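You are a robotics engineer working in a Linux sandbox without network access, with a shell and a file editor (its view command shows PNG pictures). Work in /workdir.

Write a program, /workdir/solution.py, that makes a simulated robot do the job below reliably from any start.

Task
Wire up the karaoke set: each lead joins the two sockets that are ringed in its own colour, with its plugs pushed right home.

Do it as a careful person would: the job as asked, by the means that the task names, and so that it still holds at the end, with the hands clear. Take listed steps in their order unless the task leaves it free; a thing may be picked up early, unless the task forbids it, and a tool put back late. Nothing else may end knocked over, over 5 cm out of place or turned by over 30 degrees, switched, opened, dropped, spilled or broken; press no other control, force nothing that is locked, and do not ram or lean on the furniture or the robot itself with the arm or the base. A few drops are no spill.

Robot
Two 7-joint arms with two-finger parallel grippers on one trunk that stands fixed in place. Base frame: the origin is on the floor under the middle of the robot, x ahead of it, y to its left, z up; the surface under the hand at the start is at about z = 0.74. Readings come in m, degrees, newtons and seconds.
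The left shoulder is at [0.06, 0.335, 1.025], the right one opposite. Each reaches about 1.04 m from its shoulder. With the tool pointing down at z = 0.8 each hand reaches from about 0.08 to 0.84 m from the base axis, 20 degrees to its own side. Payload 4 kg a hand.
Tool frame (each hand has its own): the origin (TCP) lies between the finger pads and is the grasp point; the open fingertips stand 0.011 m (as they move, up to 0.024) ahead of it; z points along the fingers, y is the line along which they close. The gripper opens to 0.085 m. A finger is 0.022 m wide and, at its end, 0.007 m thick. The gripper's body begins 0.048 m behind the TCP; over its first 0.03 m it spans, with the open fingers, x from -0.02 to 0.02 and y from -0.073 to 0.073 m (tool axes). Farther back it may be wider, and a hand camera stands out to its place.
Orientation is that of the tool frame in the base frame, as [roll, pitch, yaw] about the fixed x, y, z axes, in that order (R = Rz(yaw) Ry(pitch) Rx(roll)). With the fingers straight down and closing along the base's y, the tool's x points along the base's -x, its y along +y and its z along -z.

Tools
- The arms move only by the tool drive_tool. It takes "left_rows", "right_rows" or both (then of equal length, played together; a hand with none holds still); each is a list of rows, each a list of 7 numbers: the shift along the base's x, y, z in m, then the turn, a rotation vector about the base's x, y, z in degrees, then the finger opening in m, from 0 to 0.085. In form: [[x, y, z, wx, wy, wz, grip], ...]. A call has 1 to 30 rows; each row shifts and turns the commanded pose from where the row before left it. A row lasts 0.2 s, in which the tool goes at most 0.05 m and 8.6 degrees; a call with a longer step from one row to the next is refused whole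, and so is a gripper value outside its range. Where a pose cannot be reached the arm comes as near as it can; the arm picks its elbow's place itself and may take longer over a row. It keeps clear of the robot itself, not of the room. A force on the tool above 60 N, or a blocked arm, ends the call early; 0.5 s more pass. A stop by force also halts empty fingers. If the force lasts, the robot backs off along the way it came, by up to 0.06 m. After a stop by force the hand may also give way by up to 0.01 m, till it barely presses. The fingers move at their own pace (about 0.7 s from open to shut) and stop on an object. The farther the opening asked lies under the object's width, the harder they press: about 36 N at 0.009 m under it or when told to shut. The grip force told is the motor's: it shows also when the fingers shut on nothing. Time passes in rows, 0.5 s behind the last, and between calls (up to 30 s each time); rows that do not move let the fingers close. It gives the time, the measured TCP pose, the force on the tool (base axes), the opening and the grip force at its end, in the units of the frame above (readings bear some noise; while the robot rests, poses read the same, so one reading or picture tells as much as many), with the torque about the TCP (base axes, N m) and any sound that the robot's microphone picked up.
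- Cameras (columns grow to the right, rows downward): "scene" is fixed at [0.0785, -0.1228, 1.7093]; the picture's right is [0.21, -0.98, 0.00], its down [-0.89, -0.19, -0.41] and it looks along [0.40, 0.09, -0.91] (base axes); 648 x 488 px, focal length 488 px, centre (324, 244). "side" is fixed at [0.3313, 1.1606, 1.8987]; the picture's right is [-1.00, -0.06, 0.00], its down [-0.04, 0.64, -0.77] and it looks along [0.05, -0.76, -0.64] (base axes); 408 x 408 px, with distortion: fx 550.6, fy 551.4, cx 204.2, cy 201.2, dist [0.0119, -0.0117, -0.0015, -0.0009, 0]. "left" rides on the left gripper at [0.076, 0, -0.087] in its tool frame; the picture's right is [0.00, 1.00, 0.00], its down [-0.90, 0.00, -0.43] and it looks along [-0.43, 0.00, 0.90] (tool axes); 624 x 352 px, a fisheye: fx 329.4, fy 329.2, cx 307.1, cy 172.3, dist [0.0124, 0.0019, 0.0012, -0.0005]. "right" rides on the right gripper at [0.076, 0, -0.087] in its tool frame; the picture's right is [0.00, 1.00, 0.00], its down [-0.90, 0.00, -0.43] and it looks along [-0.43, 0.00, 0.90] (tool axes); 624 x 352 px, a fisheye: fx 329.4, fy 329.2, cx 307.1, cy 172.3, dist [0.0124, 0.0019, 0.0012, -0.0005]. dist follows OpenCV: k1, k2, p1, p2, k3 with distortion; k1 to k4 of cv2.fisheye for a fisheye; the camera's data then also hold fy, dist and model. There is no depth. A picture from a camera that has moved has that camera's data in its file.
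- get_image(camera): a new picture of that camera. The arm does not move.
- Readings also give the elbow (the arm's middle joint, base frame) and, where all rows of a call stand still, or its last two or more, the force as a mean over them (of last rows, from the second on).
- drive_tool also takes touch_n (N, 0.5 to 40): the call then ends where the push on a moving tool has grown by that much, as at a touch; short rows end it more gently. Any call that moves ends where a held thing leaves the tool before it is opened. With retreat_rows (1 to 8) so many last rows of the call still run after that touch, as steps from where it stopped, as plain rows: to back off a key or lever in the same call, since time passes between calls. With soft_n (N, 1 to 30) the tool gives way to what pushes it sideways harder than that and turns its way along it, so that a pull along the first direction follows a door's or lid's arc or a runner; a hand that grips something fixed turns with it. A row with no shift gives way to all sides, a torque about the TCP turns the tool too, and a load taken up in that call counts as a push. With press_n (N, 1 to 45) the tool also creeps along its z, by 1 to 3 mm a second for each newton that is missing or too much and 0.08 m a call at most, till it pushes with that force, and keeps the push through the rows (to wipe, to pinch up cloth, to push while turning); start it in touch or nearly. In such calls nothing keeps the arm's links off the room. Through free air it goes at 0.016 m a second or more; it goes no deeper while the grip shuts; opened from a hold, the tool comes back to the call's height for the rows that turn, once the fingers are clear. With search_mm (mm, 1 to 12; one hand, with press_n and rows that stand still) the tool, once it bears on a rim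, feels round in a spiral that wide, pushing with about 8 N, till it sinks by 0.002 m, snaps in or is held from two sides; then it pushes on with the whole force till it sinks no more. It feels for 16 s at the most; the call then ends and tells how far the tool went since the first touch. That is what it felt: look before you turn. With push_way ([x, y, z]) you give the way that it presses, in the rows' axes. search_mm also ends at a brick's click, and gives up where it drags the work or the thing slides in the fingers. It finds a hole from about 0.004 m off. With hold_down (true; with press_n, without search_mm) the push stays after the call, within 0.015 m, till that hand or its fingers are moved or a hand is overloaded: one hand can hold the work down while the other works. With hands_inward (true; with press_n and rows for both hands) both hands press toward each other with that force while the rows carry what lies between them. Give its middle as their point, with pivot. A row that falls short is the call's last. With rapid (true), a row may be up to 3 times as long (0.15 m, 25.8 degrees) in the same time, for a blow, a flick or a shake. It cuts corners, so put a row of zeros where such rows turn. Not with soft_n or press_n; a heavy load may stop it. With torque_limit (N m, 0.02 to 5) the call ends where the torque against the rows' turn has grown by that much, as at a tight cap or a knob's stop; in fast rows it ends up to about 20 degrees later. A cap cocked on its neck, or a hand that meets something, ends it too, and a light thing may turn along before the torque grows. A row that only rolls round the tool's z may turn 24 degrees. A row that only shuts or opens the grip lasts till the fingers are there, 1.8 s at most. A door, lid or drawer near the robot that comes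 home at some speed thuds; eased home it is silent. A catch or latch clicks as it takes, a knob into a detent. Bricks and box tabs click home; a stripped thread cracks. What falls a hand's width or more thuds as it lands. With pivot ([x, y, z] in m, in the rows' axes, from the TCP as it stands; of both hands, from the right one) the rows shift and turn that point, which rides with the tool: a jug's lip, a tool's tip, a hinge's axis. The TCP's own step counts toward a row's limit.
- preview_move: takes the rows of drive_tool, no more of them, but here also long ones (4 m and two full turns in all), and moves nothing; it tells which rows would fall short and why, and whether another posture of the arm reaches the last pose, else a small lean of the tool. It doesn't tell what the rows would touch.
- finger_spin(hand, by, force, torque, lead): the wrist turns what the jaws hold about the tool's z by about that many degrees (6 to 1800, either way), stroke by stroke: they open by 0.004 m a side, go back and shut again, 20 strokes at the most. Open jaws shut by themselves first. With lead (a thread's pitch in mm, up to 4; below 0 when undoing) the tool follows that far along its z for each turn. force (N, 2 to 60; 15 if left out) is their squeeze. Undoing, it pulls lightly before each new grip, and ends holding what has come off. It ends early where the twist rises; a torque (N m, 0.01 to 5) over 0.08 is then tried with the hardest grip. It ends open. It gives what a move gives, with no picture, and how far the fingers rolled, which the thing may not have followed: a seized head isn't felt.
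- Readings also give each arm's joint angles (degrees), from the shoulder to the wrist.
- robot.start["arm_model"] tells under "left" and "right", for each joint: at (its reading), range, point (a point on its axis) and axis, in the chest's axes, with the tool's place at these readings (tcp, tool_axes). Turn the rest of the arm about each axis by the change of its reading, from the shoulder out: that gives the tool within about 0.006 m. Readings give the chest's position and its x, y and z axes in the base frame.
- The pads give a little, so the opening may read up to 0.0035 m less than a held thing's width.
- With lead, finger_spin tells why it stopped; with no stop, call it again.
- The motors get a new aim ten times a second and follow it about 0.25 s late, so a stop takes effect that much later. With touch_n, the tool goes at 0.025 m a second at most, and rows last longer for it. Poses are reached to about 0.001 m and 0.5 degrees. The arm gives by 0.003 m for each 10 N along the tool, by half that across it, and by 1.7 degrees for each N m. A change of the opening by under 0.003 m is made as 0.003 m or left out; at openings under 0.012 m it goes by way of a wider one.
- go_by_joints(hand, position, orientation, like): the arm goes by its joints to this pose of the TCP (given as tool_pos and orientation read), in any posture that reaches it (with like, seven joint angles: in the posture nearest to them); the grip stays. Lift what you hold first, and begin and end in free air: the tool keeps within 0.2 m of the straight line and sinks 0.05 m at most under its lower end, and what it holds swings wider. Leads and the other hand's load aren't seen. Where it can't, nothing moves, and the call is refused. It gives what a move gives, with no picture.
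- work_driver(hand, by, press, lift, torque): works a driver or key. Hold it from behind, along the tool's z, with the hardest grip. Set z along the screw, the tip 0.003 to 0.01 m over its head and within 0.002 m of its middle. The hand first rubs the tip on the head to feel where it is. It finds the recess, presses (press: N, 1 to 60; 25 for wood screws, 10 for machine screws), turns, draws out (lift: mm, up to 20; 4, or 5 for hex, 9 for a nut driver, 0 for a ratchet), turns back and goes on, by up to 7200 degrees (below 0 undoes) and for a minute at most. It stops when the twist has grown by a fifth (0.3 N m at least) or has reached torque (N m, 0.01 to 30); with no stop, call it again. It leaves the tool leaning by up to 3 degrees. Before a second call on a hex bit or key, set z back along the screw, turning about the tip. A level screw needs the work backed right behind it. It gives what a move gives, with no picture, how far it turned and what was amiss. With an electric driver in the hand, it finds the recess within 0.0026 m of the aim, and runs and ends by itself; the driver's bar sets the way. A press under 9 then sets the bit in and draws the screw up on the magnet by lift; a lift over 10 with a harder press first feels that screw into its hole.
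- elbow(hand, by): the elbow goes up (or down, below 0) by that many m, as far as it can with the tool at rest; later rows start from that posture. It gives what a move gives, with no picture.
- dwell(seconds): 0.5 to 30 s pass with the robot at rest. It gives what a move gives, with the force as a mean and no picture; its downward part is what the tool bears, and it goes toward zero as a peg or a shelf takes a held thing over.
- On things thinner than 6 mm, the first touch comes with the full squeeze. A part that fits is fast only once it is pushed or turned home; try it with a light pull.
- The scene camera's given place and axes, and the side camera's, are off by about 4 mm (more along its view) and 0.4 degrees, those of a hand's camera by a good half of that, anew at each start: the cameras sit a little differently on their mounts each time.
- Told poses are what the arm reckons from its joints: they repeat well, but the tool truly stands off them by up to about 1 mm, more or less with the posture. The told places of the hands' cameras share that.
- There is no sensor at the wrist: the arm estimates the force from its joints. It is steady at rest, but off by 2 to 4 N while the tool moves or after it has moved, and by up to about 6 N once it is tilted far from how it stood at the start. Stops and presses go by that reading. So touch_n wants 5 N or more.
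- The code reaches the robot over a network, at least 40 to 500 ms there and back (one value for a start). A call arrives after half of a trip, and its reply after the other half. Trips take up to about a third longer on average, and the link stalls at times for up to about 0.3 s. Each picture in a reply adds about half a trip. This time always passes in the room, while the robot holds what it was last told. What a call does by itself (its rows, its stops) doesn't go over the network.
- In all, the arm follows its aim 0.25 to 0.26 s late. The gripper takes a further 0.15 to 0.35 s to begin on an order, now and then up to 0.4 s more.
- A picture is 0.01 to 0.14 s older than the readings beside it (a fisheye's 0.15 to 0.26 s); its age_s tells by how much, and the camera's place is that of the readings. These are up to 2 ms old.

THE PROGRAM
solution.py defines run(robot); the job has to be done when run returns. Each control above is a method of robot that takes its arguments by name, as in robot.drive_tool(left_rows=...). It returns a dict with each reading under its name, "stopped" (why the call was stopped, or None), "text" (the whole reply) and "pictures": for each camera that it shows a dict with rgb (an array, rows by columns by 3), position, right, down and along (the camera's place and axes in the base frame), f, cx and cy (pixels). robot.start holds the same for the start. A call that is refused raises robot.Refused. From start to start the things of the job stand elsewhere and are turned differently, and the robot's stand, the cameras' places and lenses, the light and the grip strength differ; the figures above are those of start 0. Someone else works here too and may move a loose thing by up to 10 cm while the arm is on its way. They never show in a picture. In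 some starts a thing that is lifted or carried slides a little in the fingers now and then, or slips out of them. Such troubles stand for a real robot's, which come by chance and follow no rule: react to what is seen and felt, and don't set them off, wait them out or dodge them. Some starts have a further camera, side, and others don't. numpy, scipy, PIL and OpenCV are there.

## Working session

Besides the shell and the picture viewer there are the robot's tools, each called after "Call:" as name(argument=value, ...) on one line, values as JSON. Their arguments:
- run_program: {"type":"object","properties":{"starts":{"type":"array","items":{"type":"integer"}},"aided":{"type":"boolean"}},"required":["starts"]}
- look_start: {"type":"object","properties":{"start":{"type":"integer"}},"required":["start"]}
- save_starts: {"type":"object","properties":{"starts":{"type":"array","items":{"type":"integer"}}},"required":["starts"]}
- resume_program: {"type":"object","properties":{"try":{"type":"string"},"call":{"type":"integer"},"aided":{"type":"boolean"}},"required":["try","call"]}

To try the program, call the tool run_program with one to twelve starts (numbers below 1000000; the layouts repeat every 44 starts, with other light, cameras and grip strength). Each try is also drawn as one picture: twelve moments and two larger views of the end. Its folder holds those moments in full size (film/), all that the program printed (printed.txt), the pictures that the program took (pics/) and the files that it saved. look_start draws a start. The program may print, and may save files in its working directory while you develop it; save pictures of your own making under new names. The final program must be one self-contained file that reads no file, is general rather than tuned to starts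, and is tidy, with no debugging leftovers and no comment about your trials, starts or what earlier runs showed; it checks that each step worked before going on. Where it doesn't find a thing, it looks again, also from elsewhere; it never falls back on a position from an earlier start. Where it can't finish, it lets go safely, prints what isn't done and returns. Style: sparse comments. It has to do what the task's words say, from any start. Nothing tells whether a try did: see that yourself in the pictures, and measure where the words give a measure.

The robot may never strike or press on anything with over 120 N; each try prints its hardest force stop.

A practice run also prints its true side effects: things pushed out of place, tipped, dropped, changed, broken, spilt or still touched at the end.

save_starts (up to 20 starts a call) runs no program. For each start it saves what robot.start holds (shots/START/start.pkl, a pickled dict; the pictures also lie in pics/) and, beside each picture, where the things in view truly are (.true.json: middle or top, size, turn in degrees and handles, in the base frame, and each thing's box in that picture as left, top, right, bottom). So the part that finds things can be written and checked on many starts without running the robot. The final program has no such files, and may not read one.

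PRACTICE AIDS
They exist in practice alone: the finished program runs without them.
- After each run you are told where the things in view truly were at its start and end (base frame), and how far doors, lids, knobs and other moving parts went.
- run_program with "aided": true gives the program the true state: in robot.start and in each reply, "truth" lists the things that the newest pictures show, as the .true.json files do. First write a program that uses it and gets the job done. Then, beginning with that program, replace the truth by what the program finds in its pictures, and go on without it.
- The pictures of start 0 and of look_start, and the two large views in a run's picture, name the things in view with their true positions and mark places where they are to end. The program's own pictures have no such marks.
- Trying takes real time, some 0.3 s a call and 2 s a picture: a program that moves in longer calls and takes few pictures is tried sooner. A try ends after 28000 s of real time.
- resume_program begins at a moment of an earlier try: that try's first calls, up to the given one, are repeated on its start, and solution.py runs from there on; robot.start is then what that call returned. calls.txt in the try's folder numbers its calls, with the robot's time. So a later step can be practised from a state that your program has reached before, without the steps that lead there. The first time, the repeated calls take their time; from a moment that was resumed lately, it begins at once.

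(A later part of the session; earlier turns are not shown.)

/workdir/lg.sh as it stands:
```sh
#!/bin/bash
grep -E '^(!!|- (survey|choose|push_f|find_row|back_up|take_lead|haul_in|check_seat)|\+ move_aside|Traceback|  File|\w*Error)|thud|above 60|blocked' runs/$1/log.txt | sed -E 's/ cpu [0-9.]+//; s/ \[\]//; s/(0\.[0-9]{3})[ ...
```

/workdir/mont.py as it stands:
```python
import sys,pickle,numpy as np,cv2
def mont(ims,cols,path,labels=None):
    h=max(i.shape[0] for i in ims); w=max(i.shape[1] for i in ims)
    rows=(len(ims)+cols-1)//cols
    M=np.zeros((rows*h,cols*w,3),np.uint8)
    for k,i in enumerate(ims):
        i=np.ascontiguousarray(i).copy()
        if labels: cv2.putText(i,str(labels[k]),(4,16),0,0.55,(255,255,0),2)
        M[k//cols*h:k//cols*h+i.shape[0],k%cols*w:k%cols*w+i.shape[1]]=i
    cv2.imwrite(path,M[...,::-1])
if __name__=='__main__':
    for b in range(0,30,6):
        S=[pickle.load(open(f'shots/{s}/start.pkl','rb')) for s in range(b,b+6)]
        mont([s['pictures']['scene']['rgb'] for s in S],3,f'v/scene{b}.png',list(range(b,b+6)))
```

Call:
run_program(starts=[58,60,64,66,69,72,73,74,75,77,78,79])

```text
start 58: the program ran to its end; ended at 656 s after 337 calls; force stops 0; side effects: none; picture: runs/031_start58/film.png
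truly, at the start (base frame, m): yellow lead middle [0.491, 0.081, 0.743]; yellow plug middle [0.524, -0.056, 0.746], turned 25.0 degrees; yellow plug middle [0.574, -0.033, 0.746], turned 25.0 degrees; white lead middle [0.294, -0.005, 0.728]; white plug middle [0.341, -0.136, 0.746], turned 35.0 degrees; white plug middle [0.387, -0.104, 0.746], turned 36.0 degrees; red lead middle [0.344, -0.42, 0.743]; red plug middle [0.379, -0.284, 0.746], turned -25.0 degrees; red plug middle [0.428, -0.308, 0.746], turned -25.0 degrees; blue lead middle [0.47, -0.343, 0.743]; blue plug middle [0.459, -0.193, 0.747], turned -6.0 degrees; blue plug middle [0.513, -0.198, 0.747], turned -6.0 degrees; powered speaker middle [0.665, -0.297, 0.865], turned -92.0 degrees; desk microphone middle [0.652, -0.448, 0.876], turned -96.0 degrees; small screen middle [0.681, 0.106, 0.853], turned -86.0 degrees; disc player middle [0.685, -0.1, 0.777], turned -90.0 degrees
truly, at the end (base frame, m): yellow lead middle [0.462, 0.021, 0.759]; yellow plug middle [0.595, -0.045, 0.781], turned 90.0 degrees; yellow plug middle [0.597, 0.077, 0.782], turned 91.0 degrees; white lead middle [0.476, -0.17, 0.76]; white plug middle [0.597, -0.1, 0.782], turned 91.0 degrees; white plug middle [0.596, -0.244, 0.781], turned 91.0 degrees; red lead middle [0.477, -0.233, 0.759]; red plug middle [0.597, -0.296, 0.782], turned -90.0 degrees; red plug middle [0.596, -0.155, 0.781], turned -89.0 degrees; blue lead middle [0.462, -0.401, 0.759]; blue plug middle [0.606, -0.348, 0.782], turned -90.0 degrees; blue plug middle [0.607, -0.447, 0.782], turned -90.0 degrees; powered speaker middle [0.686, -0.296, 0.865], turned -90.0 degrees; desk microphone middle [0.686, -0.447, 0.876], turned -90.0 degrees
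behind True | behind True cpu 28

start 60: the program ran to its end; ended at 741 s after 355 calls; force stops 0; side effects: none; picture: runs/031_start60/film.png
truly, at the start (base frame, m): yellow lead middle [0.652, 0.071, 0.743]; yellow plug middle [0.57, -0.038, 0.746], turned -33.0 degrees; yellow plug middle [0.616, -0.068, 0.746], turned -33.0 degrees; white lead middle [0.421, 0.049, 0.742]; white plug middle [0.451, -0.089, 0.746], turned 24.0 degrees; white plug middle [0.501, -0.066, 0.746], turned 24.0 degrees; red lead middle [0.488, -0.289, 0.743]; red plug middle [0.456, -0.152, 0.746], turned 2.0 degrees; red plug middle [0.511, -0.151, 0.746], turned 2.0 degrees; blue lead middle [0.636, -0.341, 0.743]; blue plug middle [0.56, -0.211, 0.747], turned 20.0 degrees; blue plug middle [0.612, -0.192, 0.747], turned 20.0 degrees; small screen middle [0.785, 0.09, 0.853], turned -90.0 degrees; powered speaker middle [0.785, -0.295, 0.865], turned -90.0 degrees; disc player middle [0.785, -0.1, 0.777], turned -90.0 degrees
truly, at the end (base frame, m): yellow lead middle [0.562, 0.014, 0.774]; yellow plug middle [0.696, -0.045, 0.783], turned -87.0 degrees; yellow plug middle [0.696, 0.06, 0.781], turned 90.0 degrees; white lead middle [0.575, -0.169, 0.76]; white plug middle [0.696, -0.1, 0.782], turned 91.0 degrees; white plug middle [0.695, -0.245, 0.781], turned 90.0 degrees; red lead middle [0.576, -0.229, 0.758]; red plug middle [0.697, -0.296, 0.782], turned -91.0 degrees; red plug middle [0.697, -0.155, 0.782], turned -89.0 degrees; blue lead middle [0.583, -0.426, 0.759]; blue plug middle [0.706, -0.439, 0.782], turned -90.0 degrees; blue plug middle [0.706, -0.348, 0.782], turned -90.0 degrees; powered speaker middle [0.786, -0.296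, 0.865], turned -90.0 degrees; desk microphone middle [0.786, -0.439, 0.876], turned -90.0 degrees
behind True | behind True | behind True | behind True | behind True cpu 31

start 64: the program ran to its end; ended at 704 s after 408 calls; force stops 0; side effects: none; picture: runs/031_start64/film.png
truly, at the start (base frame, m): yellow lead middle [0.491, 0.234, 0.745]; yellow plug middle [0.528, 0.101, 0.746], turned 22.0 degrees; yellow plug middle [0.57, 0.117, 0.746], turned 26.0 degrees; white lead middle [0.444, 0.228, 0.743]; white plug middle [0.387, 0.1, 0.746], turned -11.0 degrees; white plug middle [0.44, 0.089, 0.746], turned -10.0 degrees; red lead middle [0.552, -0.148, 0.743]; red plug middle [0.502, -0.017, 0.746], turned 10.0 degrees; red plug middle [0.556, -0.007, 0.746], turned 10.0 degrees; blue lead middle [0.504, -0.261, 0.743]; blue plug middle [0.549, -0.117, 0.747], turned -27.0 degrees; blue plug middle [0.599, -0.143, 0.747], turned -28.0 degrees; powered speaker middle [0.735, -0.195, 0.865], turned -90.0 degrees; desk microphone middle [0.726, -0.351, 0.876], turned -97.0 degrees; small screen middle [0.735, 0.19, 0.853], turned -90.0 degrees
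truly, at the end (base frame, m): yellow lead middle [0.527, -0.005, 0.751]; yellow plug middle [0.635, 0.061, 0.747], turned 140.0 degrees; yellow plug middle [0.646, 0.055, 0.781], turned 91.0 degrees; white lead middle [0.53, -0.055, 0.758]; white plug middle [0.646, -0.001, 0.782], turned 93.0 degrees; white plug middle [0.645, -0.142, 0.781], turned 89.0 degrees; red lead middle [0.542, -0.163, 0.759]; red plug middle [0.647, -0.195, 0.782], turned -91.0 degrees; red plug middle [0.646, -0.055, 0.781], turned -88.0 degrees; blue lead middle [0.523, -0.268, 0.769]; blue plug middle [0.657, -0.354, 0.782], turned -90.0 degrees; blue plug middle [0.657, -0.247, 0.782], turned -90.0 degrees; powered speaker middle [0.736, -0.195, 0.865], turned -90.0 degrees; small screen middle [0.735, 0.19, 0.853], turned -90.0 degrees; desk microphone middle [0.736, -0.354, 0.876], turned -90.0 degrees
behind True | no loose yellow plug is in sight | no loose yellow plug is in sight | the fingers came down on something | no loose yellow plug is in sight | no loose yellow plug is in sight | the fingers came down on something | no loose yellow plug is in sight | no loose yellow plug is in sight | the fingers came down on something | no loose yellow plug is in sight | no loose yellow plug is in sight | the fingers came down on something | no loose yellow plug is in sight | no loose yellow plug is in sight | the fingers came down on something | no loose yellow plug is in sight | no loose yellow plug is in sight | the fingers came down on something | no loose yellow plug is in sight | no loose  cpu 63

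start 66: the program ran to its end; ended at 517 s after 296 calls; force stops 0; side effects: none; picture: runs/031_start66/film.png
truly, at the start (base frame, m): yellow lead middle [0.426, 0.155, 0.743]; yellow plug middle [0.467, 0.021, 0.746], turned 28.0 degrees; yellow plug middle [0.516, 0.047, 0.746], turned 28.0 degrees; white lead middle [0.335, 0.108, 0.743]; white plug middle [0.331, -0.032, 0.746], turned 10.0 degrees; white plug middle [0.385, -0.023, 0.746], turned 10.0 degrees; red lead middle [0.422, -0.192, 0.743]; red plug middle [0.462, -0.057, 0.746], turned -28.0 degrees; red plug middle [0.511, -0.083, 0.746], turned -28.0 degrees; blue lead middle [0.551, -0.36, 0.743]; blue plug middle [0.5, -0.228, 0.747], turned 23.0 degrees; blue plug middle [0.55, -0.206, 0.747], turned 23.0 degrees; powered speaker middle [0.685, -0.245, 0.865], turned -90.0 degrees; small screen middle [0.685, 0.14, 0.853], turned -90.0 degrees; disc player middle [0.685, -0.05, 0.777], turned -90.0 degrees; desk microphone middle [0.663, -0.399, 0.876], turned -97.0 degrees
truly, at the end (base frame, m): yellow lead middle [0.461, 0.063, 0.759]; yellow plug middle [0.597, 0.006, 0.782], turned 90.0 degrees; yellow plug middle [0.596, 0.11, 0.782], turned 90.0 degrees; white lead middle [0.474, -0.116, 0.76]; white plug middle [0.597, -0.05, 0.782], turned 90.0 degrees; white plug middle [0.596, -0.191, 0.781], turned 89.0 degrees; red lead middle [0.464, -0.178, 0.757]; red plug middle [0.596, -0.105, 0.781], turned -89.0 degrees; red plug middle [0.596, -0.243, 0.781], turned -91.0 degrees; blue lead middle [0.472, -0.361, 0.76]; blue plug middle [0.607, -0.398, 0.782], turned -90.0 degrees; blue plug middle [0.607, -0.295, 0.782], turned -90.0 degrees; powered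 speaker middle [0.686, -0.243, 0.865], turned -90.0 degrees; small screen middle [0.685, 0.14, 0.853], turned -90.0 degrees; desk microphone middle [0.686, -0.398, 0.876], turned -90.0 degrees
 cpu 27

start 69: the program ran to its end; ended at 823 s after 418 calls; force stops 0; side effects: none; picture: runs/031_start69/film.png
truly, at the start (base frame, m): yellow lead middle [0.555, 0.162, 0.743]; yellow plug middle [0.553, 0.025, 0.746], turned 4.0 degrees; yellow plug middle [0.608, 0.029, 0.746], turned 4.0 degrees; white lead middle [0.441, 0.135, 0.743]; white plug middle [0.438, -0.006, 0.746], turned 10.0 degrees; white plug middle [0.492, 0.004, 0.746], turned 10.0 degrees; red lead middle [0.44, -0.264, 0.743]; red plug middle [0.41, -0.127, 0.746], turned 1.0 degrees; red plug middle [0.465, -0.126, 0.746], turned 1.0 degrees; blue lead middle [0.596, -0.29, 0.743]; blue plug middle [0.546, -0.162, 0.747], turned 29.0 degrees; blue plug middle [0.594, -0.136, 0.747], turned 29.0 degrees; small screen middle [0.687, 0.22, 0.853], turned -63.0 degrees; disc player middle [0.735, 0.0, 0.777], turned -90.0 degrees; powered speaker middle [0.729, -0.195, 0.865], turned -90.0 degrees; desk microphone middle [0.701, -0.361, 0.876], turned -104.0 degrees
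truly, at the end (base frame, m): yellow lead middle [0.514, 0.125, 0.76]; yellow plug middle [0.647, 0.056, 0.782], turned 90.0 degrees; yellow plug middle [0.646, 0.203, 0.783], turned 90.0 degrees; white lead middle [0.513, -0.07, 0.761]; white plug middle [0.646, -0.143, 0.783], turned 90.0 degrees; white plug middle [0.646, 0.0, 0.782], turned 90.0 degrees; red lead middle [0.524, -0.128, 0.759]; red plug middle [0.646, -0.195, 0.782], turned -91.0 degrees; red plug middle [0.645, -0.055, 0.782], turned -89.0 degrees; blue lead middle [0.547, -0.356, 0.763]; blue plug middle [0.657, -0.247, 0.782], turned -90.0 degrees; blue plug middle [0.656, -0.362, 0.782], turned -90.0 degrees; powered speaker middle [0.736, -0.195, 0.865], turned -90.0 degrees; small screen middle [0.736, 0.233, 0.853], turned -90.0 degrees; desk microphone middle [0.736, -0.362, 0.876], turned -90.0 degrees
behind True | behind True | behind True cpu 38

start 72: the program ran to its end; ended at 609 s after 354 calls; force stops 0; side effects: none; picture: runs/031_start72/film.png
truly, at the start (base frame, m): yellow lead middle [0.634, 0.222, 0.743]; yellow plug middle [0.601, 0.085, 0.746], turned -2.0 degrees; yellow plug middle [0.656, 0.083, 0.746], turned -2.0 degrees; white lead middle [0.546, 0.115, 0.743]; white plug middle [0.486, -0.012, 0.746], turned -14.0 degrees; white plug middle [0.54, -0.025, 0.746], turned -14.0 degrees; red lead middle [0.47, -0.273, 0.743]; red plug middle [0.468, -0.132, 0.746], turned -10.0 degrees; red plug middle [0.522, -0.142, 0.746], turned -10.0 degrees; blue lead middle [0.612, -0.314, 0.743]; blue plug middle [0.574, -0.168, 0.747], turned 4.0 degrees; blue plug middle [0.628, -0.164, 0.747], turned 4.0 degrees; powered speaker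 middle [0.785, -0.195, 0.865], turned -90.0 degrees; desk microphone middle [0.782, -0.345, 0.876], turned -94.0 degrees; small screen middle [0.785, 0.19, 0.853], turned -90.0 degrees
truly, at the end (base frame, m): yellow lead middle [0.57, 0.116, 0.759]; yellow plug middle [0.696, 0.159, 0.781], turned 91.0 degrees; yellow plug middle [0.697, 0.056, 0.782], turned 90.0 degrees; white lead middle [0.564, -0.068, 0.759]; white plug middle [0.696, -0.144, 0.781], turned 92.0 degrees; white plug middle [0.697, 0.001, 0.782], turned 90.0 degrees; red lead middle [0.586, -0.162, 0.761]; red plug middle [0.696, -0.195, 0.782], turned -90.0 degrees; red plug middle [0.697, -0.055, 0.782], turned -89.0 degrees; blue lead middle [0.582, -0.242, 0.759]; blue plug middle [0.706, -0.247, 0.782], turned -90.0 degrees; blue plug middle [0.707, -0.346, 0.782], turned -90.0 degrees; powered speaker middle [0.786, -0.195, 0.865], turned -90.0 degrees; small screen middle [0.786, 0.19, 0.853], turned -90.0 degrees; desk microphone middle [0.786, -0.347, 0.876], turned -90.0 degrees
behind True | behind True | behind True cpu 37

start 73: the program ran to its end; ended at 598 s after 316 calls; force stops 0; side effects: none; picture: runs/031_start73/film.png
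truly, at the start (base frame, m): yellow lead middle [0.585, 0.157, 0.743]; yellow plug middle [0.52, 0.032, 0.746], turned -17.0 degrees; yellow plug middle [0.572, 0.016, 0.746], turned -17.0 degrees; white lead middle [0.402, 0.175, 0.743]; white plug middle [0.386, 0.035, 0.746], turned 5.0 degrees; white plug middle [0.441, 0.04, 0.746], turned 5.0 degrees; red lead middle [0.46, -0.304, 0.744]; red plug middle [0.388, -0.184, 0.746], turned 21.0 degrees; red plug middle [0.439, -0.166, 0.746], turned 12.0 degrees; blue lead middle [0.52, -0.248, 0.744]; blue plug middle [0.488, -0.102, 0.747], turned 3.0 degrees; blue plug middle [0.544, -0.099, 0.747], turned 3.0 degrees; powered speaker middle [0.716, -0.193, 0.865], turned -90.0 degrees; desk microphone middle [0.694, -0.365, 0.876], turned -108.0 degrees; small screen middle [0.735, 0.19, 0.853], turned -90.0 degrees; disc player middle [0.735, 0.0, 0.777], turned -90.0 degrees
truly, at the end (base frame, m): yellow lead middle [0.52, 0.122, 0.759]; yellow plug middle [0.647, 0.161, 0.782], turned 89.0 degrees; yellow plug middle [0.646, 0.056, 0.782], turned 89.0 degrees; white lead middle [0.526, -0.068, 0.761]; white plug middle [0.646, 0.001, 0.782], turned 90.0 degrees; white plug middle [0.646, -0.141, 0.782], turned 89.0 degrees; red lead middle [0.531, -0.151, 0.76]; red plug middle [0.647, -0.193, 0.782], turned -91.0 degrees; red plug middle [0.646, -0.054, 0.782], turned -89.0 degrees; blue lead middle [0.522, -0.27, 0.76]; blue plug middle [0.657, -0.245, 0.782], turned -90.0 degrees; blue plug middle [0.656, -0.372, 0.782], turned -90.0 degrees; powered speaker middle [0.736, -0.193, 0.865], turned -90.0 degrees; small screen middle [0.736, 0.19, 0.853], turned -90.0 degrees; desk microphone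 middle [0.736, -0.373, 0.876], turned -90.0 degrees
behind True cpu 27

start 74: the program ran to its end; ended at 672 s after 392 calls; force stops 0; side effects: none; picture: runs/031_start74/film.png
truly, at the start (base frame, m): yellow lead middle [0.578, 0.172, 0.743]; yellow plug middle [0.568, 0.032, 0.746], turned 7.0 degrees; yellow plug middle [0.622, 0.038, 0.746], turned 7.0 degrees; white lead middle [0.376, 0.037, 0.742]; white plug middle [0.404, -0.101, 0.746], turned 23.0 degrees; white plug middle [0.454, -0.079, 0.746], turned 23.0 degrees; red lead middle [0.519, -0.413, 0.743]; red plug middle [0.489, -0.275, 0.746], turned 1.0 degrees; red plug middle [0.541, -0.276, 0.746], turned 4.0 degrees; blue lead middle [0.591, -0.285, 0.743]; blue plug middle [0.506, -0.161, 0.747], turned 25.0 degrees; blue plug middle [0.557, -0.139, 0.747], turned 24.0 degrees; small screen middle [0.723, 0.142, 0.853], turned -90.0 degrees; powered speaker middle [0.735, -0.245, 0.865], turned -90.0 degrees; disc player middle [0.735, -0.05, 0.777], turned -90.0 degrees
truly, at the end (base frame, m): yellow lead middle [0.52, 0.069, 0.758]; yellow plug middle [0.647, 0.112, 0.782], turned 90.0 degrees; yellow plug middle [0.646, 0.006, 0.781], turned 90.0 degrees; white lead middle [0.525, -0.117, 0.759]; white plug middle [0.647, -0.049, 0.782], turned 90.0 degrees; white plug middle [0.646, -0.192, 0.781], turned 89.0 degrees; red lead middle [0.528, -0.183, 0.759]; red plug middle [0.647, -0.244, 0.782], turned -91.0 degrees; red plug middle [0.647, -0.105, 0.782], turned -89.0 degrees; blue lead middle [0.52, -0.352, 0.76]; blue plug middle [0.657, -0.397, 0.782], turned -90.0 degrees; blue plug middle [0.656, -0.297, 0.782], turned -90.0 degrees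; powered speaker middle [0.736, -0.245, 0.865], turned -90.0 degrees; small screen middle [0.736, 0.142, 0.853], turned -90.0 degrees; desk microphone middle [0.736, -0.397, 0.876], turned -90.0 degrees
behind True | behind True cpu 37

start 75: the program ran to its end; ended at 586 s after 335 calls; force stops 0; side effects: none; picture: runs/031_start75/film.png
truly, at the start (base frame, m): yellow lead middle [0.604, 0.043, 0.743]; yellow plug middle [0.555, -0.085, 0.746], turned -17.0 degrees; yellow plug middle [0.607, -0.101, 0.746], turned -17.0 degrees; white lead middle [0.404, 0.098, 0.743]; white plug middle [0.434, -0.039, 0.746], turned 24.0 degrees; white plug middle [0.484, -0.017, 0.746], turned 24.0 degrees; red lead middle [0.433, -0.332, 0.743]; red plug middle [0.417, -0.193, 0.746], turned -5.0 degrees; red plug middle [0.472, -0.197, 0.746], turned -5.0 degrees; blue lead middle [0.631, -0.415, 0.743]; blue plug middle [0.57, -0.285, 0.747], turned 26.0 degrees; blue plug middle [0.619, -0.261, 0.747], turned 26.0 degrees; powered speaker middle [0.735, -0.245, 0.865], turned -90.0 degrees; desk microphone middle [0.735, -0.388, 0.876], turned -90.0 degrees; small screen middle [0.735, 0.14, 0.853], turned -90.0 degrees; disc player middle [0.735, -0.05, 0.777], turned -90.0 degrees
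truly, at the end (base frame, m): yellow lead middle [0.512, 0.054, 0.758]; yellow plug middle [0.647, 0.005, 0.782], turned 90.0 degrees; yellow plug middle [0.647, 0.11, 0.781], turned 90.0 degrees; white lead middle [0.514, -0.117, 0.758]; white plug middle [0.646, -0.193, 0.781], turned 91.0 degrees; white plug middle [0.647, -0.05, 0.782], turned 90.0 degrees; red lead middle [0.525, -0.18, 0.758]; red plug middle [0.646, -0.244, 0.781], turned -91.0 degrees; red plug middle [0.646, -0.105, 0.781], turned -89.0 degrees; blue lead middle [0.52, -0.342, 0.758]; blue plug middle [0.657, -0.388, 0.782], turned -90.0 degrees; blue plug middle [0.657, -0.296, 0.782], turned -90.0 degrees; powered speaker middle [0.736, -0.244, 0.865], turned -90.0 degrees; small screen middle [0.736, 0.14, 0.853], turned -90.0 degrees; desk microphone middle [0.736, -0.388, 0.876], turned -90.0 degrees
the fingers came down on something cpu 37

start 77: the program ran to its end; ended at 612 s after 339 calls; force stops 0; side effects: none; picture: runs/031_start77/film.png
truly, at the start (base frame, m): yellow lead middle [0.655, 0.139, 0.743]; yellow plug middle [0.607, 0.018, 0.746], turned -26.0 degrees; yellow plug middle [0.657, -0.006, 0.746], turned -26.0 degrees; white lead middle [0.431, 0.045, 0.743]; white plug middle [0.444, -0.095, 0.746], turned 17.0 degrees; white plug middle [0.497, -0.079, 0.746], turned 17.0 degrees; red lead middle [0.511, -0.325, 0.744]; red plug middle [0.47, -0.18, 0.746], turned 8.0 degrees; red plug middle [0.52, -0.2, 0.747], turned 15.0 degrees; blue lead middle [0.562, -0.292, 0.743]; blue plug middle [0.59, -0.146, 0.747], turned -17.0 degrees; blue plug middle [0.636, -0.161, 0.747], turned -19.0 degrees; powered speaker middle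 [0.766, -0.248, 0.865], turned -90.0 degrees; desk microphone middle [0.746, -0.391, 0.876], turned -90.0 degrees; small screen middle [0.77, 0.161, 0.853], turned -81.0 degrees; disc player middle [0.785, -0.05, 0.777], turned -90.0 degrees
truly, at the end (base frame, m): yellow lead middle [0.575, 0.083, 0.758]; yellow plug middle [0.696, 0.133, 0.781], turned 90.0 degrees; yellow plug middle [0.697, 0.005, 0.782], turned 90.0 degrees; white lead middle [0.575, -0.121, 0.76]; white plug middle [0.696, -0.05, 0.781], turned 91.0 degrees; white plug middle [0.695, -0.196, 0.783], turned 91.0 degrees; red lead middle [0.575, -0.181, 0.758]; red plug middle [0.697, -0.247, 0.782], turned -91.0 degrees; red plug middle [0.696, -0.105, 0.782], turned -89.0 degrees; blue lead middle [0.562, -0.347, 0.759]; blue plug middle [0.707, -0.3, 0.782], turned -90.0 degrees; blue plug middle [0.707, -0.391, 0.782], turned -90.0 degrees; powered speaker middle [0.786, -0.248, 0.865], turned -90.0 degrees; desk microphone middle [0.786, -0.391, 0.876], turned -90.0 degrees
behind True | behind True cpu 32

start 78: the program ran to its end; ended at 840 s after 413 calls; force stops 0; side effects: none; picture: runs/031_start78/film.png
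truly, at the start (base frame, m): yellow lead middle [0.618, 0.153, 0.743]; yellow plug middle [0.533, 0.041, 0.747], turned -26.0 degrees; yellow plug middle [0.583, 0.016, 0.746], turned -26.0 degrees; white lead middle [0.496, 0.048, 0.743]; white plug middle [0.544, -0.075, 0.746], turned 20.0 degrees; white plug middle [0.596, -0.056, 0.746], turned 20.0 degrees; red lead middle [0.502, -0.264, 0.743]; red plug middle [0.436, -0.139, 0.746], turned 17.0 degrees; red plug middle [0.489, -0.125, 0.746], turned 17.0 degrees; blue lead middle [0.574, -0.377, 0.744]; blue plug middle [0.571, -0.229, 0.747], turned -5.0 degrees; blue plug middle [0.622, -0.233, 0.747], turned -9.0 degrees; powered speaker middle [0.785, -0.245, 0.865], turned -90.0 degrees; small screen middle [0.772, 0.142, 0.853], turned -91.0 degrees; desk microphone middle [0.783, -0.386, 0.876], turned -91.0 degrees
truly, at the end (base frame, m): yellow lead middle [0.562, 0.063, 0.758]; yellow plug middle [0.697, 0.004, 0.782], turned 90.0 degrees; yellow plug middle [0.696, 0.111, 0.781], turned 90.0 degrees; white lead middle [0.568, -0.128, 0.759]; white plug middle [0.695, -0.194, 0.783], turned 89.0 degrees; white plug middle [0.696, -0.051, 0.782], turned 91.0 degrees; red lead middle [0.575, -0.181, 0.759]; red plug middle [0.697, -0.247, 0.782], turned -91.0 degrees; red plug middle [0.696, -0.106, 0.782], turned -89.0 degrees; blue lead middle [0.561, -0.343, 0.759]; blue plug middle [0.707, -0.299, 0.782], turned -90.0 degrees; blue plug middle [0.706, -0.386, 0.782], turned -90.0 degrees; powered speaker middle [0.786, -0.247, 0.865], turned -90.0 degrees; desk microphone middle [0.786, -0.386, 0.876], turned -90.0 degrees
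behind True | behind True | behind True cpu 39

start 79: the program ran to its end; ended at 665 s after 365 calls; force stops 0; side effects: none; picture: runs/031_start79/film.png
truly, at the start (base frame, m): yellow lead middle [0.512, 0.207, 0.743]; yellow plug middle [0.572, 0.081, 0.746], turned 40.0 degrees; yellow plug middle [0.617, 0.113, 0.746], turned 38.0 degrees; white lead middle [0.44, 0.274, 0.743]; white plug middle [0.396, 0.148, 0.746], turned 4.0 degrees; white plug middle [0.455, 0.128, 0.747], turned -10.0 degrees; red lead middle [0.372, -0.132, 0.742]; red plug middle [0.386, 0.008, 0.746], turned -17.0 degrees; red plug middle [0.438, -0.009, 0.746], turned -17.0 degrees; blue lead middle [0.534, -0.326, 0.743]; blue plug middle [0.495, -0.181, 0.747], turned 5.0 degrees; blue plug middle [0.549, -0.176, 0.747], turned 5.0 degrees; small screen middle [0.735, 0.19, 0.853], turned -90.0 degrees; powered speaker middle [0.732, -0.196, 0.865], turned -88.0 degrees; disc player middle [0.735, 0.0, 0.777], turned -90.0 degrees
truly, at the end (base frame, m): yellow lead middle [0.511, 0.114, 0.759]; yellow plug middle [0.646, 0.055, 0.781], turned 90.0 degrees; yellow plug middle [0.646, 0.16, 0.782], turned 90.0 degrees; white lead middle [0.526, -0.067, 0.759]; white plug middle [0.647, 0.0, 0.782], turned 90.0 degrees; white plug middle [0.646, -0.143, 0.781], turned 90.0 degrees; red lead middle [0.525, -0.129, 0.758]; red plug middle [0.647, -0.195, 0.781], turned -91.0 degrees; red plug middle [0.645, -0.055, 0.781], turned -89.0 degrees; blue lead middle [0.511, -0.302, 0.759]; blue plug middle [0.656, -0.247, 0.782], turned -90.0 degrees; blue plug middle [0.655, -0.347, 0.782], turned -90.0 degrees; powered speaker middle [0.736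, -0.195, 0.865], turned -90.0 degrees; small screen middle [0.736, 0.19, 0.853], turned -90.0 degrees; desk microphone middle [0.736, -0.347, 0.876], turned -90.0 degrees
behind True | the pin met the panel beside the white socket of the speaker cpu 33
```

```bash
cd /workdir && ./lg.sh 031_start64 200 | head -90
```

```text
- find_row None ('[<screen [.663, .192] h.0> <player [.663, .002] h.1> <speaker [.663, -.192] h-.1> <microphone [.654, -.338] h-4.9>]', 'wall', np.float64(-.488), 'edge', .15) 
- back_up None [<microphone [.659, -.352] h.0>]  
- survey [<y[.577, .107] h-65 s.76> <y[.535, .090] h-69 s.75> <w[.437, .078] h-102 s.81> <w[.384, .089] h-104 s.73> <red[.499, .0] h102 s.77> <red[.554, .008] h102 s.77> <b[.549, -.109] h65 s.75> <b[.
- choose [right 45 <b@microphone [.659, -.352]> 0]  
- check_seat .001 [<b@microphone [.660, -.354]>]  
- survey [<y[.577, .107] h-65 s.76> <y[.535, .090] h-69 s.75> <w[.437, .078] h-102 s.81> <w[.384, .089] h-104 s.74> <red[.496, -.001] h102 s.79> <red[.551, .009] h101 s.79> <b[.599, -.147] h56 s.73>] 
+ move_aside [<b[.599, -.147] h56 s.73>]
- take_lead right  
- survey [<y[.577, .107] h-64 s.76> <y[.535, .090] h-69 s.75> <w[.437, .078] h-102 s.81> <w[.384, .089] h-104 s.73> <red[.559, -.052] h64 s.76> <red[.499, -.011] h75 s.75> <b[.497, -.186] h64 s.63>]  
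- choose [right 35 <b@speaker [.663, -.246]> 24]  
- check_seat -.000 [<b@speaker [.659, -.246]>]  
- survey [<y[.577, .107] h-65 s.76> <y[.535, .09] h-69 s.75> <w[.437, .078] h-102 s.81> <w[.384, .089] h-104 s.74> <red[.619, -.076] h100 s.79> <red[.493, -.015] h103 s.79>]  
- choose None  
- choose [right 45 <red@speaker [.659, -.192]> 0]  
- check_seat .005 [<red@speaker [.659, -.195]>]  
- push_from_behind True [<red@speaker [.659, -.195]>]  
- check_seat .001 [<red@speaker [.659, -.195]>]  
- survey [<y[.577, .107] h-65 s.75> <y[.535, .090] h-69 s.75> <w[.437, .078] h-102 s.81> <w[.384, .089] h-104 s.74> <red[.617, -.085] h82 s.80>]  
- choose None  
+ move_aside [<red[.617, -.085] h82 s.80>]
- take_lead right  
- survey [<y[.577, .107] h-65 s.76> <y[.535, .090] h-69 s.75> <w[.437, .078] h-102 s.81> <w[.384, .089] h-104 s.74> <red[.51, -.046] h96 s.80>]  
- choose [right 52 <red@player [.663, -.052]> 0]  
- check_seat .001 [<red@player [.659, -.055]>]  
- survey [<y[.577, .107] h-65 s.75> <y[.534, .09] h-69 s.74> <w[.437, .078] h-102 s.82> <w[.384, .089] h-104 s.73>]  
- choose [left 52 <w@player [.659, .0]> 0]  
- check_seat .000 [<w@player [.660, -.000]>]  
- survey [<y[.624, .103] h-17 s.79> <y[.612, .052] h-16 s.78> <w[.444, -.002] h-133 s.80>]  
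- choose [left 45 <w@speaker [.659, -.141]> 0]  
- check_seat .001 [<w@speaker [.661, -.143]>]  
- survey [<y[.614, .095] h42 s.78> <y[.620, .054] h46 s.74>]  
- choose None  
- choose [left 45 <y@player [.660, .054]> 0]  
- check_seat -.001 [<y@player [.660, .054]>]  
- survey []  
!! no loose y plug is in sight
- survey []  
!! no loose y plug is in sight
- survey []  
!! the fingers came down on something
- survey []  
!! no loose y plug is in sight
- survey []  
!! no loose y plug is in sight
- survey []  
!! the fingers came down on something
- survey []  
!! no loose y plug is in sight
- survey []  
!! no loose y plug is in sight
- survey []  
!! the fingers came down on something
- survey []  
!! no loose y plug is in sight
- survey []  
!! no loose y plug is in sight
- survey []  
!! the fingers came down on something
- survey []  
!! no loose y plug is in sight
- survey []  
!! no loose y plug is in sight
- survey []  
!! the fingers came down on something
- survey []  
!! no loose y plug is in sight
- survey []  
!! no loose y plug is in sight
- survey []  
!! the fingers came down on something
- survey []  
!! no loose y plug is in sight
- survey []  
!! no loose y plug is in sight
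!! Not done: the y socket of the screen is still empty.
```

View /workdir/runs/031_start64/film.png

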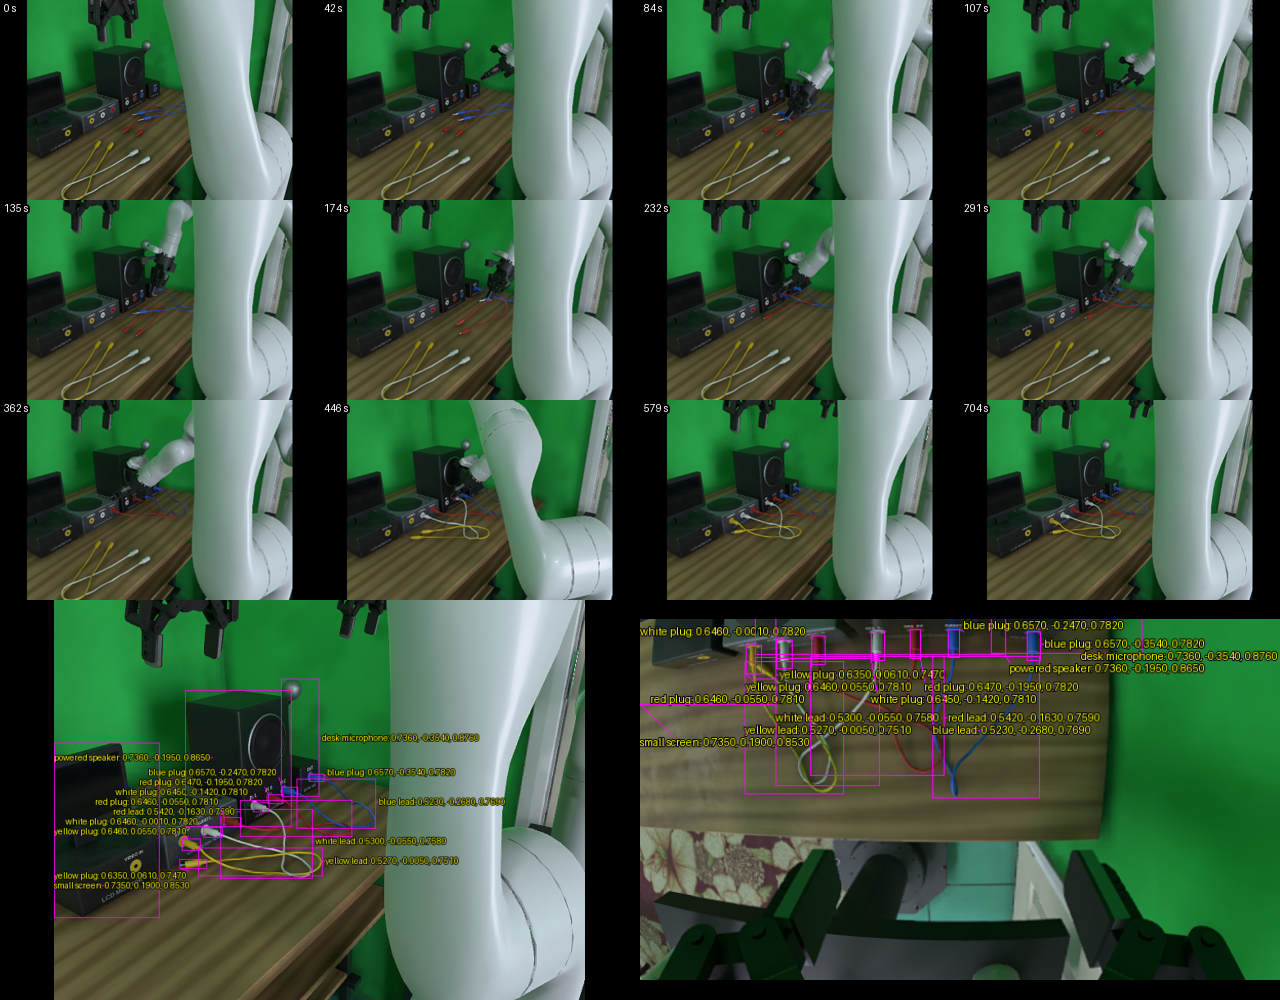

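```bash
cd /workdir && cat pv.py; grep -nE 'PIC|^[+-] (haul_in|take_lead|survey)|!!' runs/031_start64/log.txt | tail -100 | head -50 | cut -c1-150; grep -A25 -m1 '+ haul_in' runs/031_start64/log.txt | cut -c1-220
```

```text
import sys,pickle,cv2,numpy as np
from mont import mont
def load(run):
    L=pickle.load(open(f'runs/{run}/log.pkl','rb'))
    for l in L: l[3]['rgb']=cv2.imdecode(l[3]['rgb'],1)
    return L
if __name__=='__main__':
    L=load(sys.argv[1])
    if len(sys.argv)==2:
        print(' '.join(f'{k}:{l[0]}{l[1].split(">")[-1][:6]}{l[2][0]}' for k,l in enumerate(L)))
    else:
        ks=[int(a) for a in sys.argv[2:]]
        mont([L[k][3]['rgb'] for k in ks],min(len(ks),2 if len(ks)<7 else 3),'v/m.png',[f'{k} {L[k][1]} {L[k][2]}' for k in ks])
452:306 survey PIC 60 left
453:307 survey PIC 61 right
454:- survey [] [] cpu 1.6  
455:!! no loose yellow plug is in sight
458:+ survey [_]
461:310 survey PIC 62 left
462:311 survey PIC 63 right
463:- survey [] [] cpu 1.6  
464:!! no loose yellow plug is in sight
467:+ survey [_]
470:314 survey PIC 64 left
471:315 survey PIC 65 right
472:- survey [] [] cpu 1.7  
473:+ haul_in [yellow]
474:+ take_lead [<yellow [0.7178, 0.0435] h1 s1.00> ..]
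476:317 haul_in>take_lead PIC 66 left
480:!! the fingers came down on something
484:+ survey [_]
488:325 survey PIC 67 left
489:326 survey PIC 68 right
490:- survey [] [] cpu 1.8  
491:!! no loose yellow plug is in sight
494:+ survey [_]
497:329 survey PIC 69 left
498:330 survey PIC 70 right
499:- survey [] [] cpu 1.5  
500:!! no loose yellow plug is in sight
503:+ survey [_]
506:333 survey PIC 71 left
507:334 survey PIC 72 right
508:- survey [] [] cpu 1.6  
509:+ haul_in [yellow]
510:+ take_lead [<yellow [0.7186, 0.0367] h-4 s1.00> ..]
512:336 haul_in>take_lead PIC 73 left
516:!! the fingers came down on something
520:+ survey [_]
524:344 survey PIC 74 left
525:345 survey PIC 75 right
526:- survey [] [] cpu 1.5  
527:!! no loose yellow plug is in sight
530:+ survey [_]
533:348 survey PIC 76 left
534:349 survey PIC 77 right
535:- survey [] [] cpu 1.6  
536:!! no loose yellow plug is in sight
539:+ survey [_]
542:352 survey PIC 78 left
543:353 survey PIC 79 right
544:- survey [] [] cpu 1.5  
545:+ haul_in [yellow]
+ haul_in [yellow]
+ take_lead [<yellow [0.7196, 0.0436] h0 s1.00> ..]
297 haul_in>take_lead l go t 532.0 [0.5532, 0.0316, 0.8531] [-179.7, -29.8, 3.0] F [-0.7, 2.6, 2.1] g 0.085 0.2 ([60, 39, 28, 103, 11, 20, -54], 0.9)  
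298 haul_in>take_lead PIC 59 left
299 haul_in>take_lead l dr t 534.6 [0.5531, 0.0318, 0.8531] [179.9, -30.0, 3.2] F [-1.1, 2.5, 2.4] g 0.0351 0.1   
300 haul_in>take_lead l dr t 536.1 [0.5996, 0.0313, 0.7892] [-179.9, -30.6, 2.8] F [-2.9, 4.6, 16.4] g 0.0355 1.9   
301 haul_in>take_lead l dr t 537.6 [0.5999, 0.0311, 0.7905] [-179.6, -30.7, 3.2] F [-2.5, 3.2, 10.3] g 0.0355 1.4  stopped in row 4 (left hand): the force on the tool changed by as much as was asked; the commanded pose n
!! the fingers came down on something
+ let_go []
302 let_go l dr t 538.9 [0.5875, 0.0313, 0.863] [-179.8, -29.5, 2.7] F [-1.3, 1.3, 0.1] g 0.0351 0.0   
- let_go None [] cpu 0.0  
+ survey [_]
303 survey l go t 542.5 [0.4878, 0.2013, 1.1366] [179.9, -13.5, 0.1] F [-0.3, 1.3, 0.6] g 0.0351 0.0 ([21, 9, 1, 82, 4, 77, -20], 0.9)  
304 survey l dr t 544.6 [0.4878, 0.2013, 1.1367] [180.0, -13.5, 0.1] F [-0.4, 1.3, 0.8] g 0.085 0.0   
305 survey r go t 545.8 [0.4878, -0.2185, 1.137] [179.9, -13.4, 0.3] F [-0.3, -0.1, -0.2] g 0.085 0.0 ([20, 8, 4, 83, 4, 77, -17], 3.2)  
306 survey PIC 60 left
307 survey PIC 61 right
- survey [] [] cpu 1.6  
!! no loose yellow plug is in sight
+ let_go []
- let_go None [] cpu 0.0  
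+ survey [_]
308 survey l go t 548.9 [0.4949, 0.1629, 1.1366] [180.0, -13.4, 0.1] F [-1.1, 4.7, 0.5] g 0.085 0.0 ([24, 12, 0, 78, 6, 78, -25], 0.6)  
309 survey r go t 550.2 [0.495, -0.2569, 1.1363] [180.0, -13.4, 0.3] F [0.6, -0.3, -0.5] g 0.085 0.0 ([11, 8, 0, 83, 3, 76, -11], 0.4)  
310 survey PIC 62 left
311 survey PIC 63 right
```

```bash
cd /workdir && python pv.py 031_start64; python pv.py 031_start64 48 49 53 59 60 61
```

```text
0:2find_rl 1:4find_rr 2:8back_ur 3:18back_ur 4:20surveyl 5:21surveyr 6:23find_ar 7:28pickr 8:32plug_ir 9:52check_r 10:55surveyl 11:56surveyr 12:58find_ar 13:71surveyl 14:72surveyr 15:74find_ar 16:79pickr 17:83plug_ir 18:101check_r 19:104surveyl 20:105surveyr 21:107find_ar 22:112pickr 23:116plug_ir 24:131check_r 25:145check_r 26:148surveyl 27:149surveyr 28:151find_ar 29:164surveyl 30:165surveyr 31:170find_ar 32:175pickr 33:179plug_ir 34:194check_r 35:196surveyl 36:197surveyr 37:199find_al 38:204pickl 39:208plug_il 40:223check_l 41:225surveyl 42:226surveyr 43:230find_al 44:235pickl 45:239plug_il 46:256check_l 47:260surveyl 48:261surveyr 49:263find_al 50:268pickl 51:272plug_il 52:288check_l 53:291surveyl 54:292surveyr 55:293surveyl 56:294surveyr 57:295surveyl 58:296surveyr 59:298take_ll 60:306surveyl 61:307surveyr 62:310surveyl 63:311surveyr 64:314surveyl 65:315surveyr 66:317take_ll 67:325surveyl 68:326surveyr 69:329surveyl 70:330surveyr 71:333surveyl 72:334surveyr 73:336take_ll 74:344surveyl 75:345surveyr 76:348surveyl 77:349surveyr 78:352surveyl 79:353surveyr 80:355take_ll 81:363surveyl 82:364surveyr 83:367surveyl 84:368surveyr 85:371surveyl 86:372surveyr 87:374take_ll 88:382surveyl 89:383surveyr 90:386surveyl 91:387surveyr 92:390surveyl 93:391surveyr 94:393take_ll 95:401surveyl 96:402surveyr 97:405surveyl 98:406surveyr
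```

View /workdir/v/m.png

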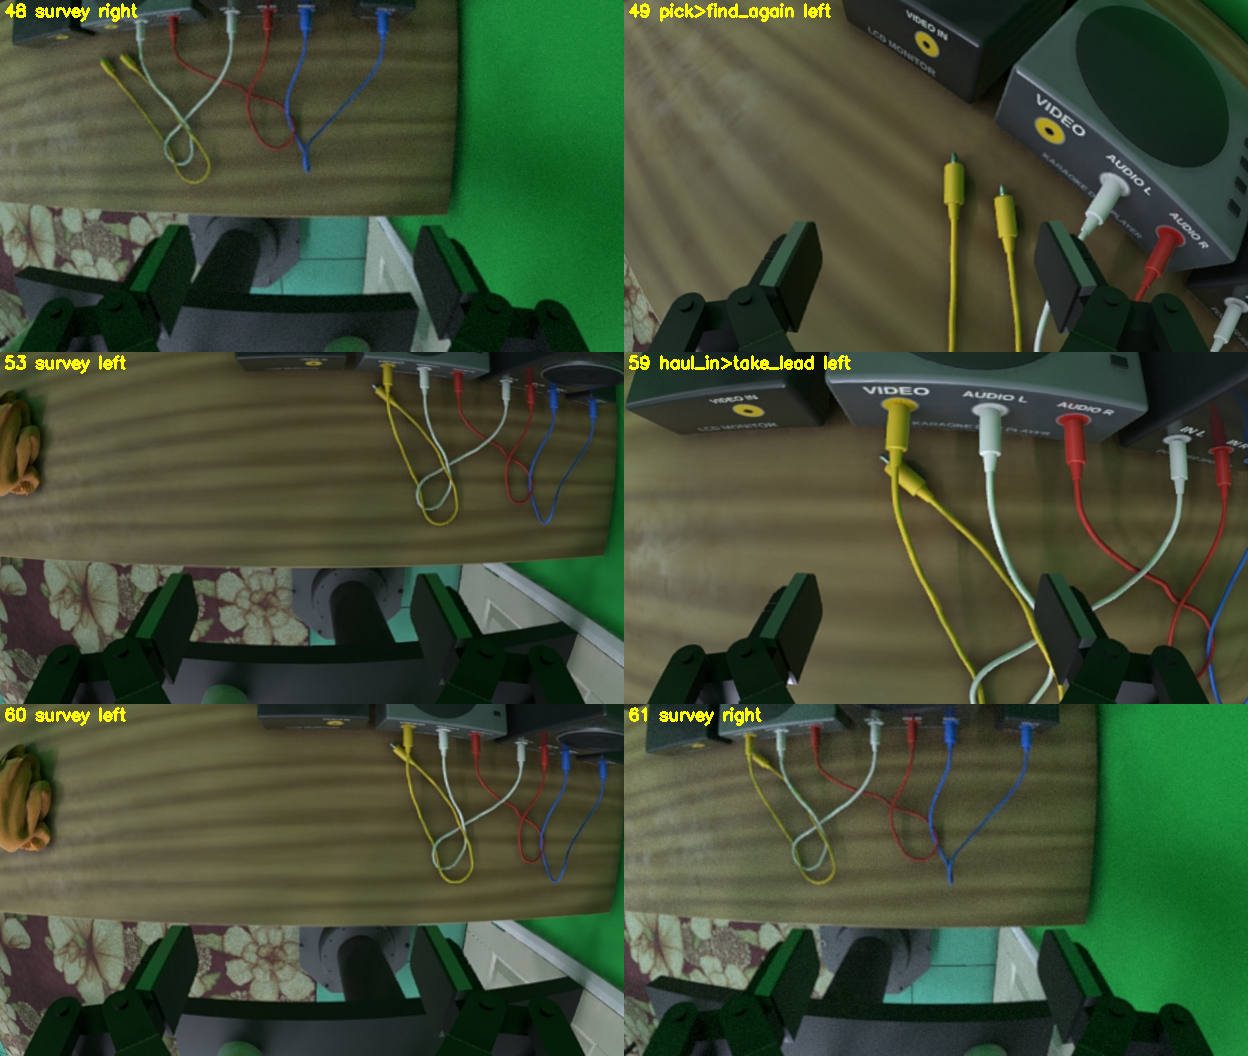

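```bash
cd /workdir && cat h2.py; cat h.py | tail -3; cat ed.py; grep -n 'PIC 52' -A6 runs/031_start64/log.txt | cut -c1-160; sed -n 286,293p runs/031_start64/calls.txt | cut -c1-150
```

```text
def _run(robot):
    j = Job(robot)
    j.devices = karaoke_set(); j.face = FACE; j.wall = -0.485; j.middle = 0; j.edge = FACE - 0.3
    for d, y, cs in zip(j.devices, YS, (['yellow'], ['yellow', 'white', 'red'], ['white', 'red', 'blue'], ['blue'])):
        d.place = np.array([FACE, y, SOCKET_Z]); d.sockets = [Socket(d, c, o) for c, o in zip(cs, d.offsets)]; d.backed = True
    for k in FILLED: j.sockets[k].filled = j.sockets[k].home = True
    j.work()
    for k in FILLED: j.sockets[k].filled = j.sockets[k].home = True
    j.work()
FACE, YS, FILLED = 0.662, (0.19, 0, -0.195, -0.357), [0]+list(range(2, 8))
def sub(f,a,b):
    f='src/'+f+'.py'; s=open(f).read(); assert s.count(a)==1,(f,a,s.count(a)); open(f,'w').write(s.replace(a,b))
def cut(f,a,b,new):
    f='src/'+f+'.py'; s=open(f).read(); assert s.count(a)==1,(f,a,s.count(a)); i=s.index(a); k=s.index(b,i+1) if b else len(s); open(f,'w').write(s[:i]+new+s[k:])
414:288 plug_in>check_seat PIC 52 left
415-- check_seat -0.0013 [<yellow@player [0.6608, 0.0546]>] cpu 0.0  
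416-- plug_in None [<yellow@player [0.6608, 0.0546]>] cpu 0.2  
417-+ survey [_]
418-289 survey l go t 518.3 [0.558, -0.0749, 1.0221] [150.5, -31.5, -6.0] F [-0.4, 1.9, -1.0] g 0.085 0.2 ([31, 24, -1, 96, -35, 24, 10], 0.7)  
419-290 survey l go t 521.9 [0.4765, 0.1727, 1.1366] [179.9, -13.5, 0.0] F [-0.3, 1.7, 1.4] g 0.085 0.1 ([28, 9, 4, 82, 5, 77, -24], 3.5)  
420-291 survey PIC 53 left
286 512.4 s drive_tool
287 514.3 s drive_tool
288 514.5 s get_image
289 518.3 s go_by_joints
290 521.9 s go_by_joints
291 522.0 s get_image
292 522.9 s get_image
293 523.8 s get_image
```

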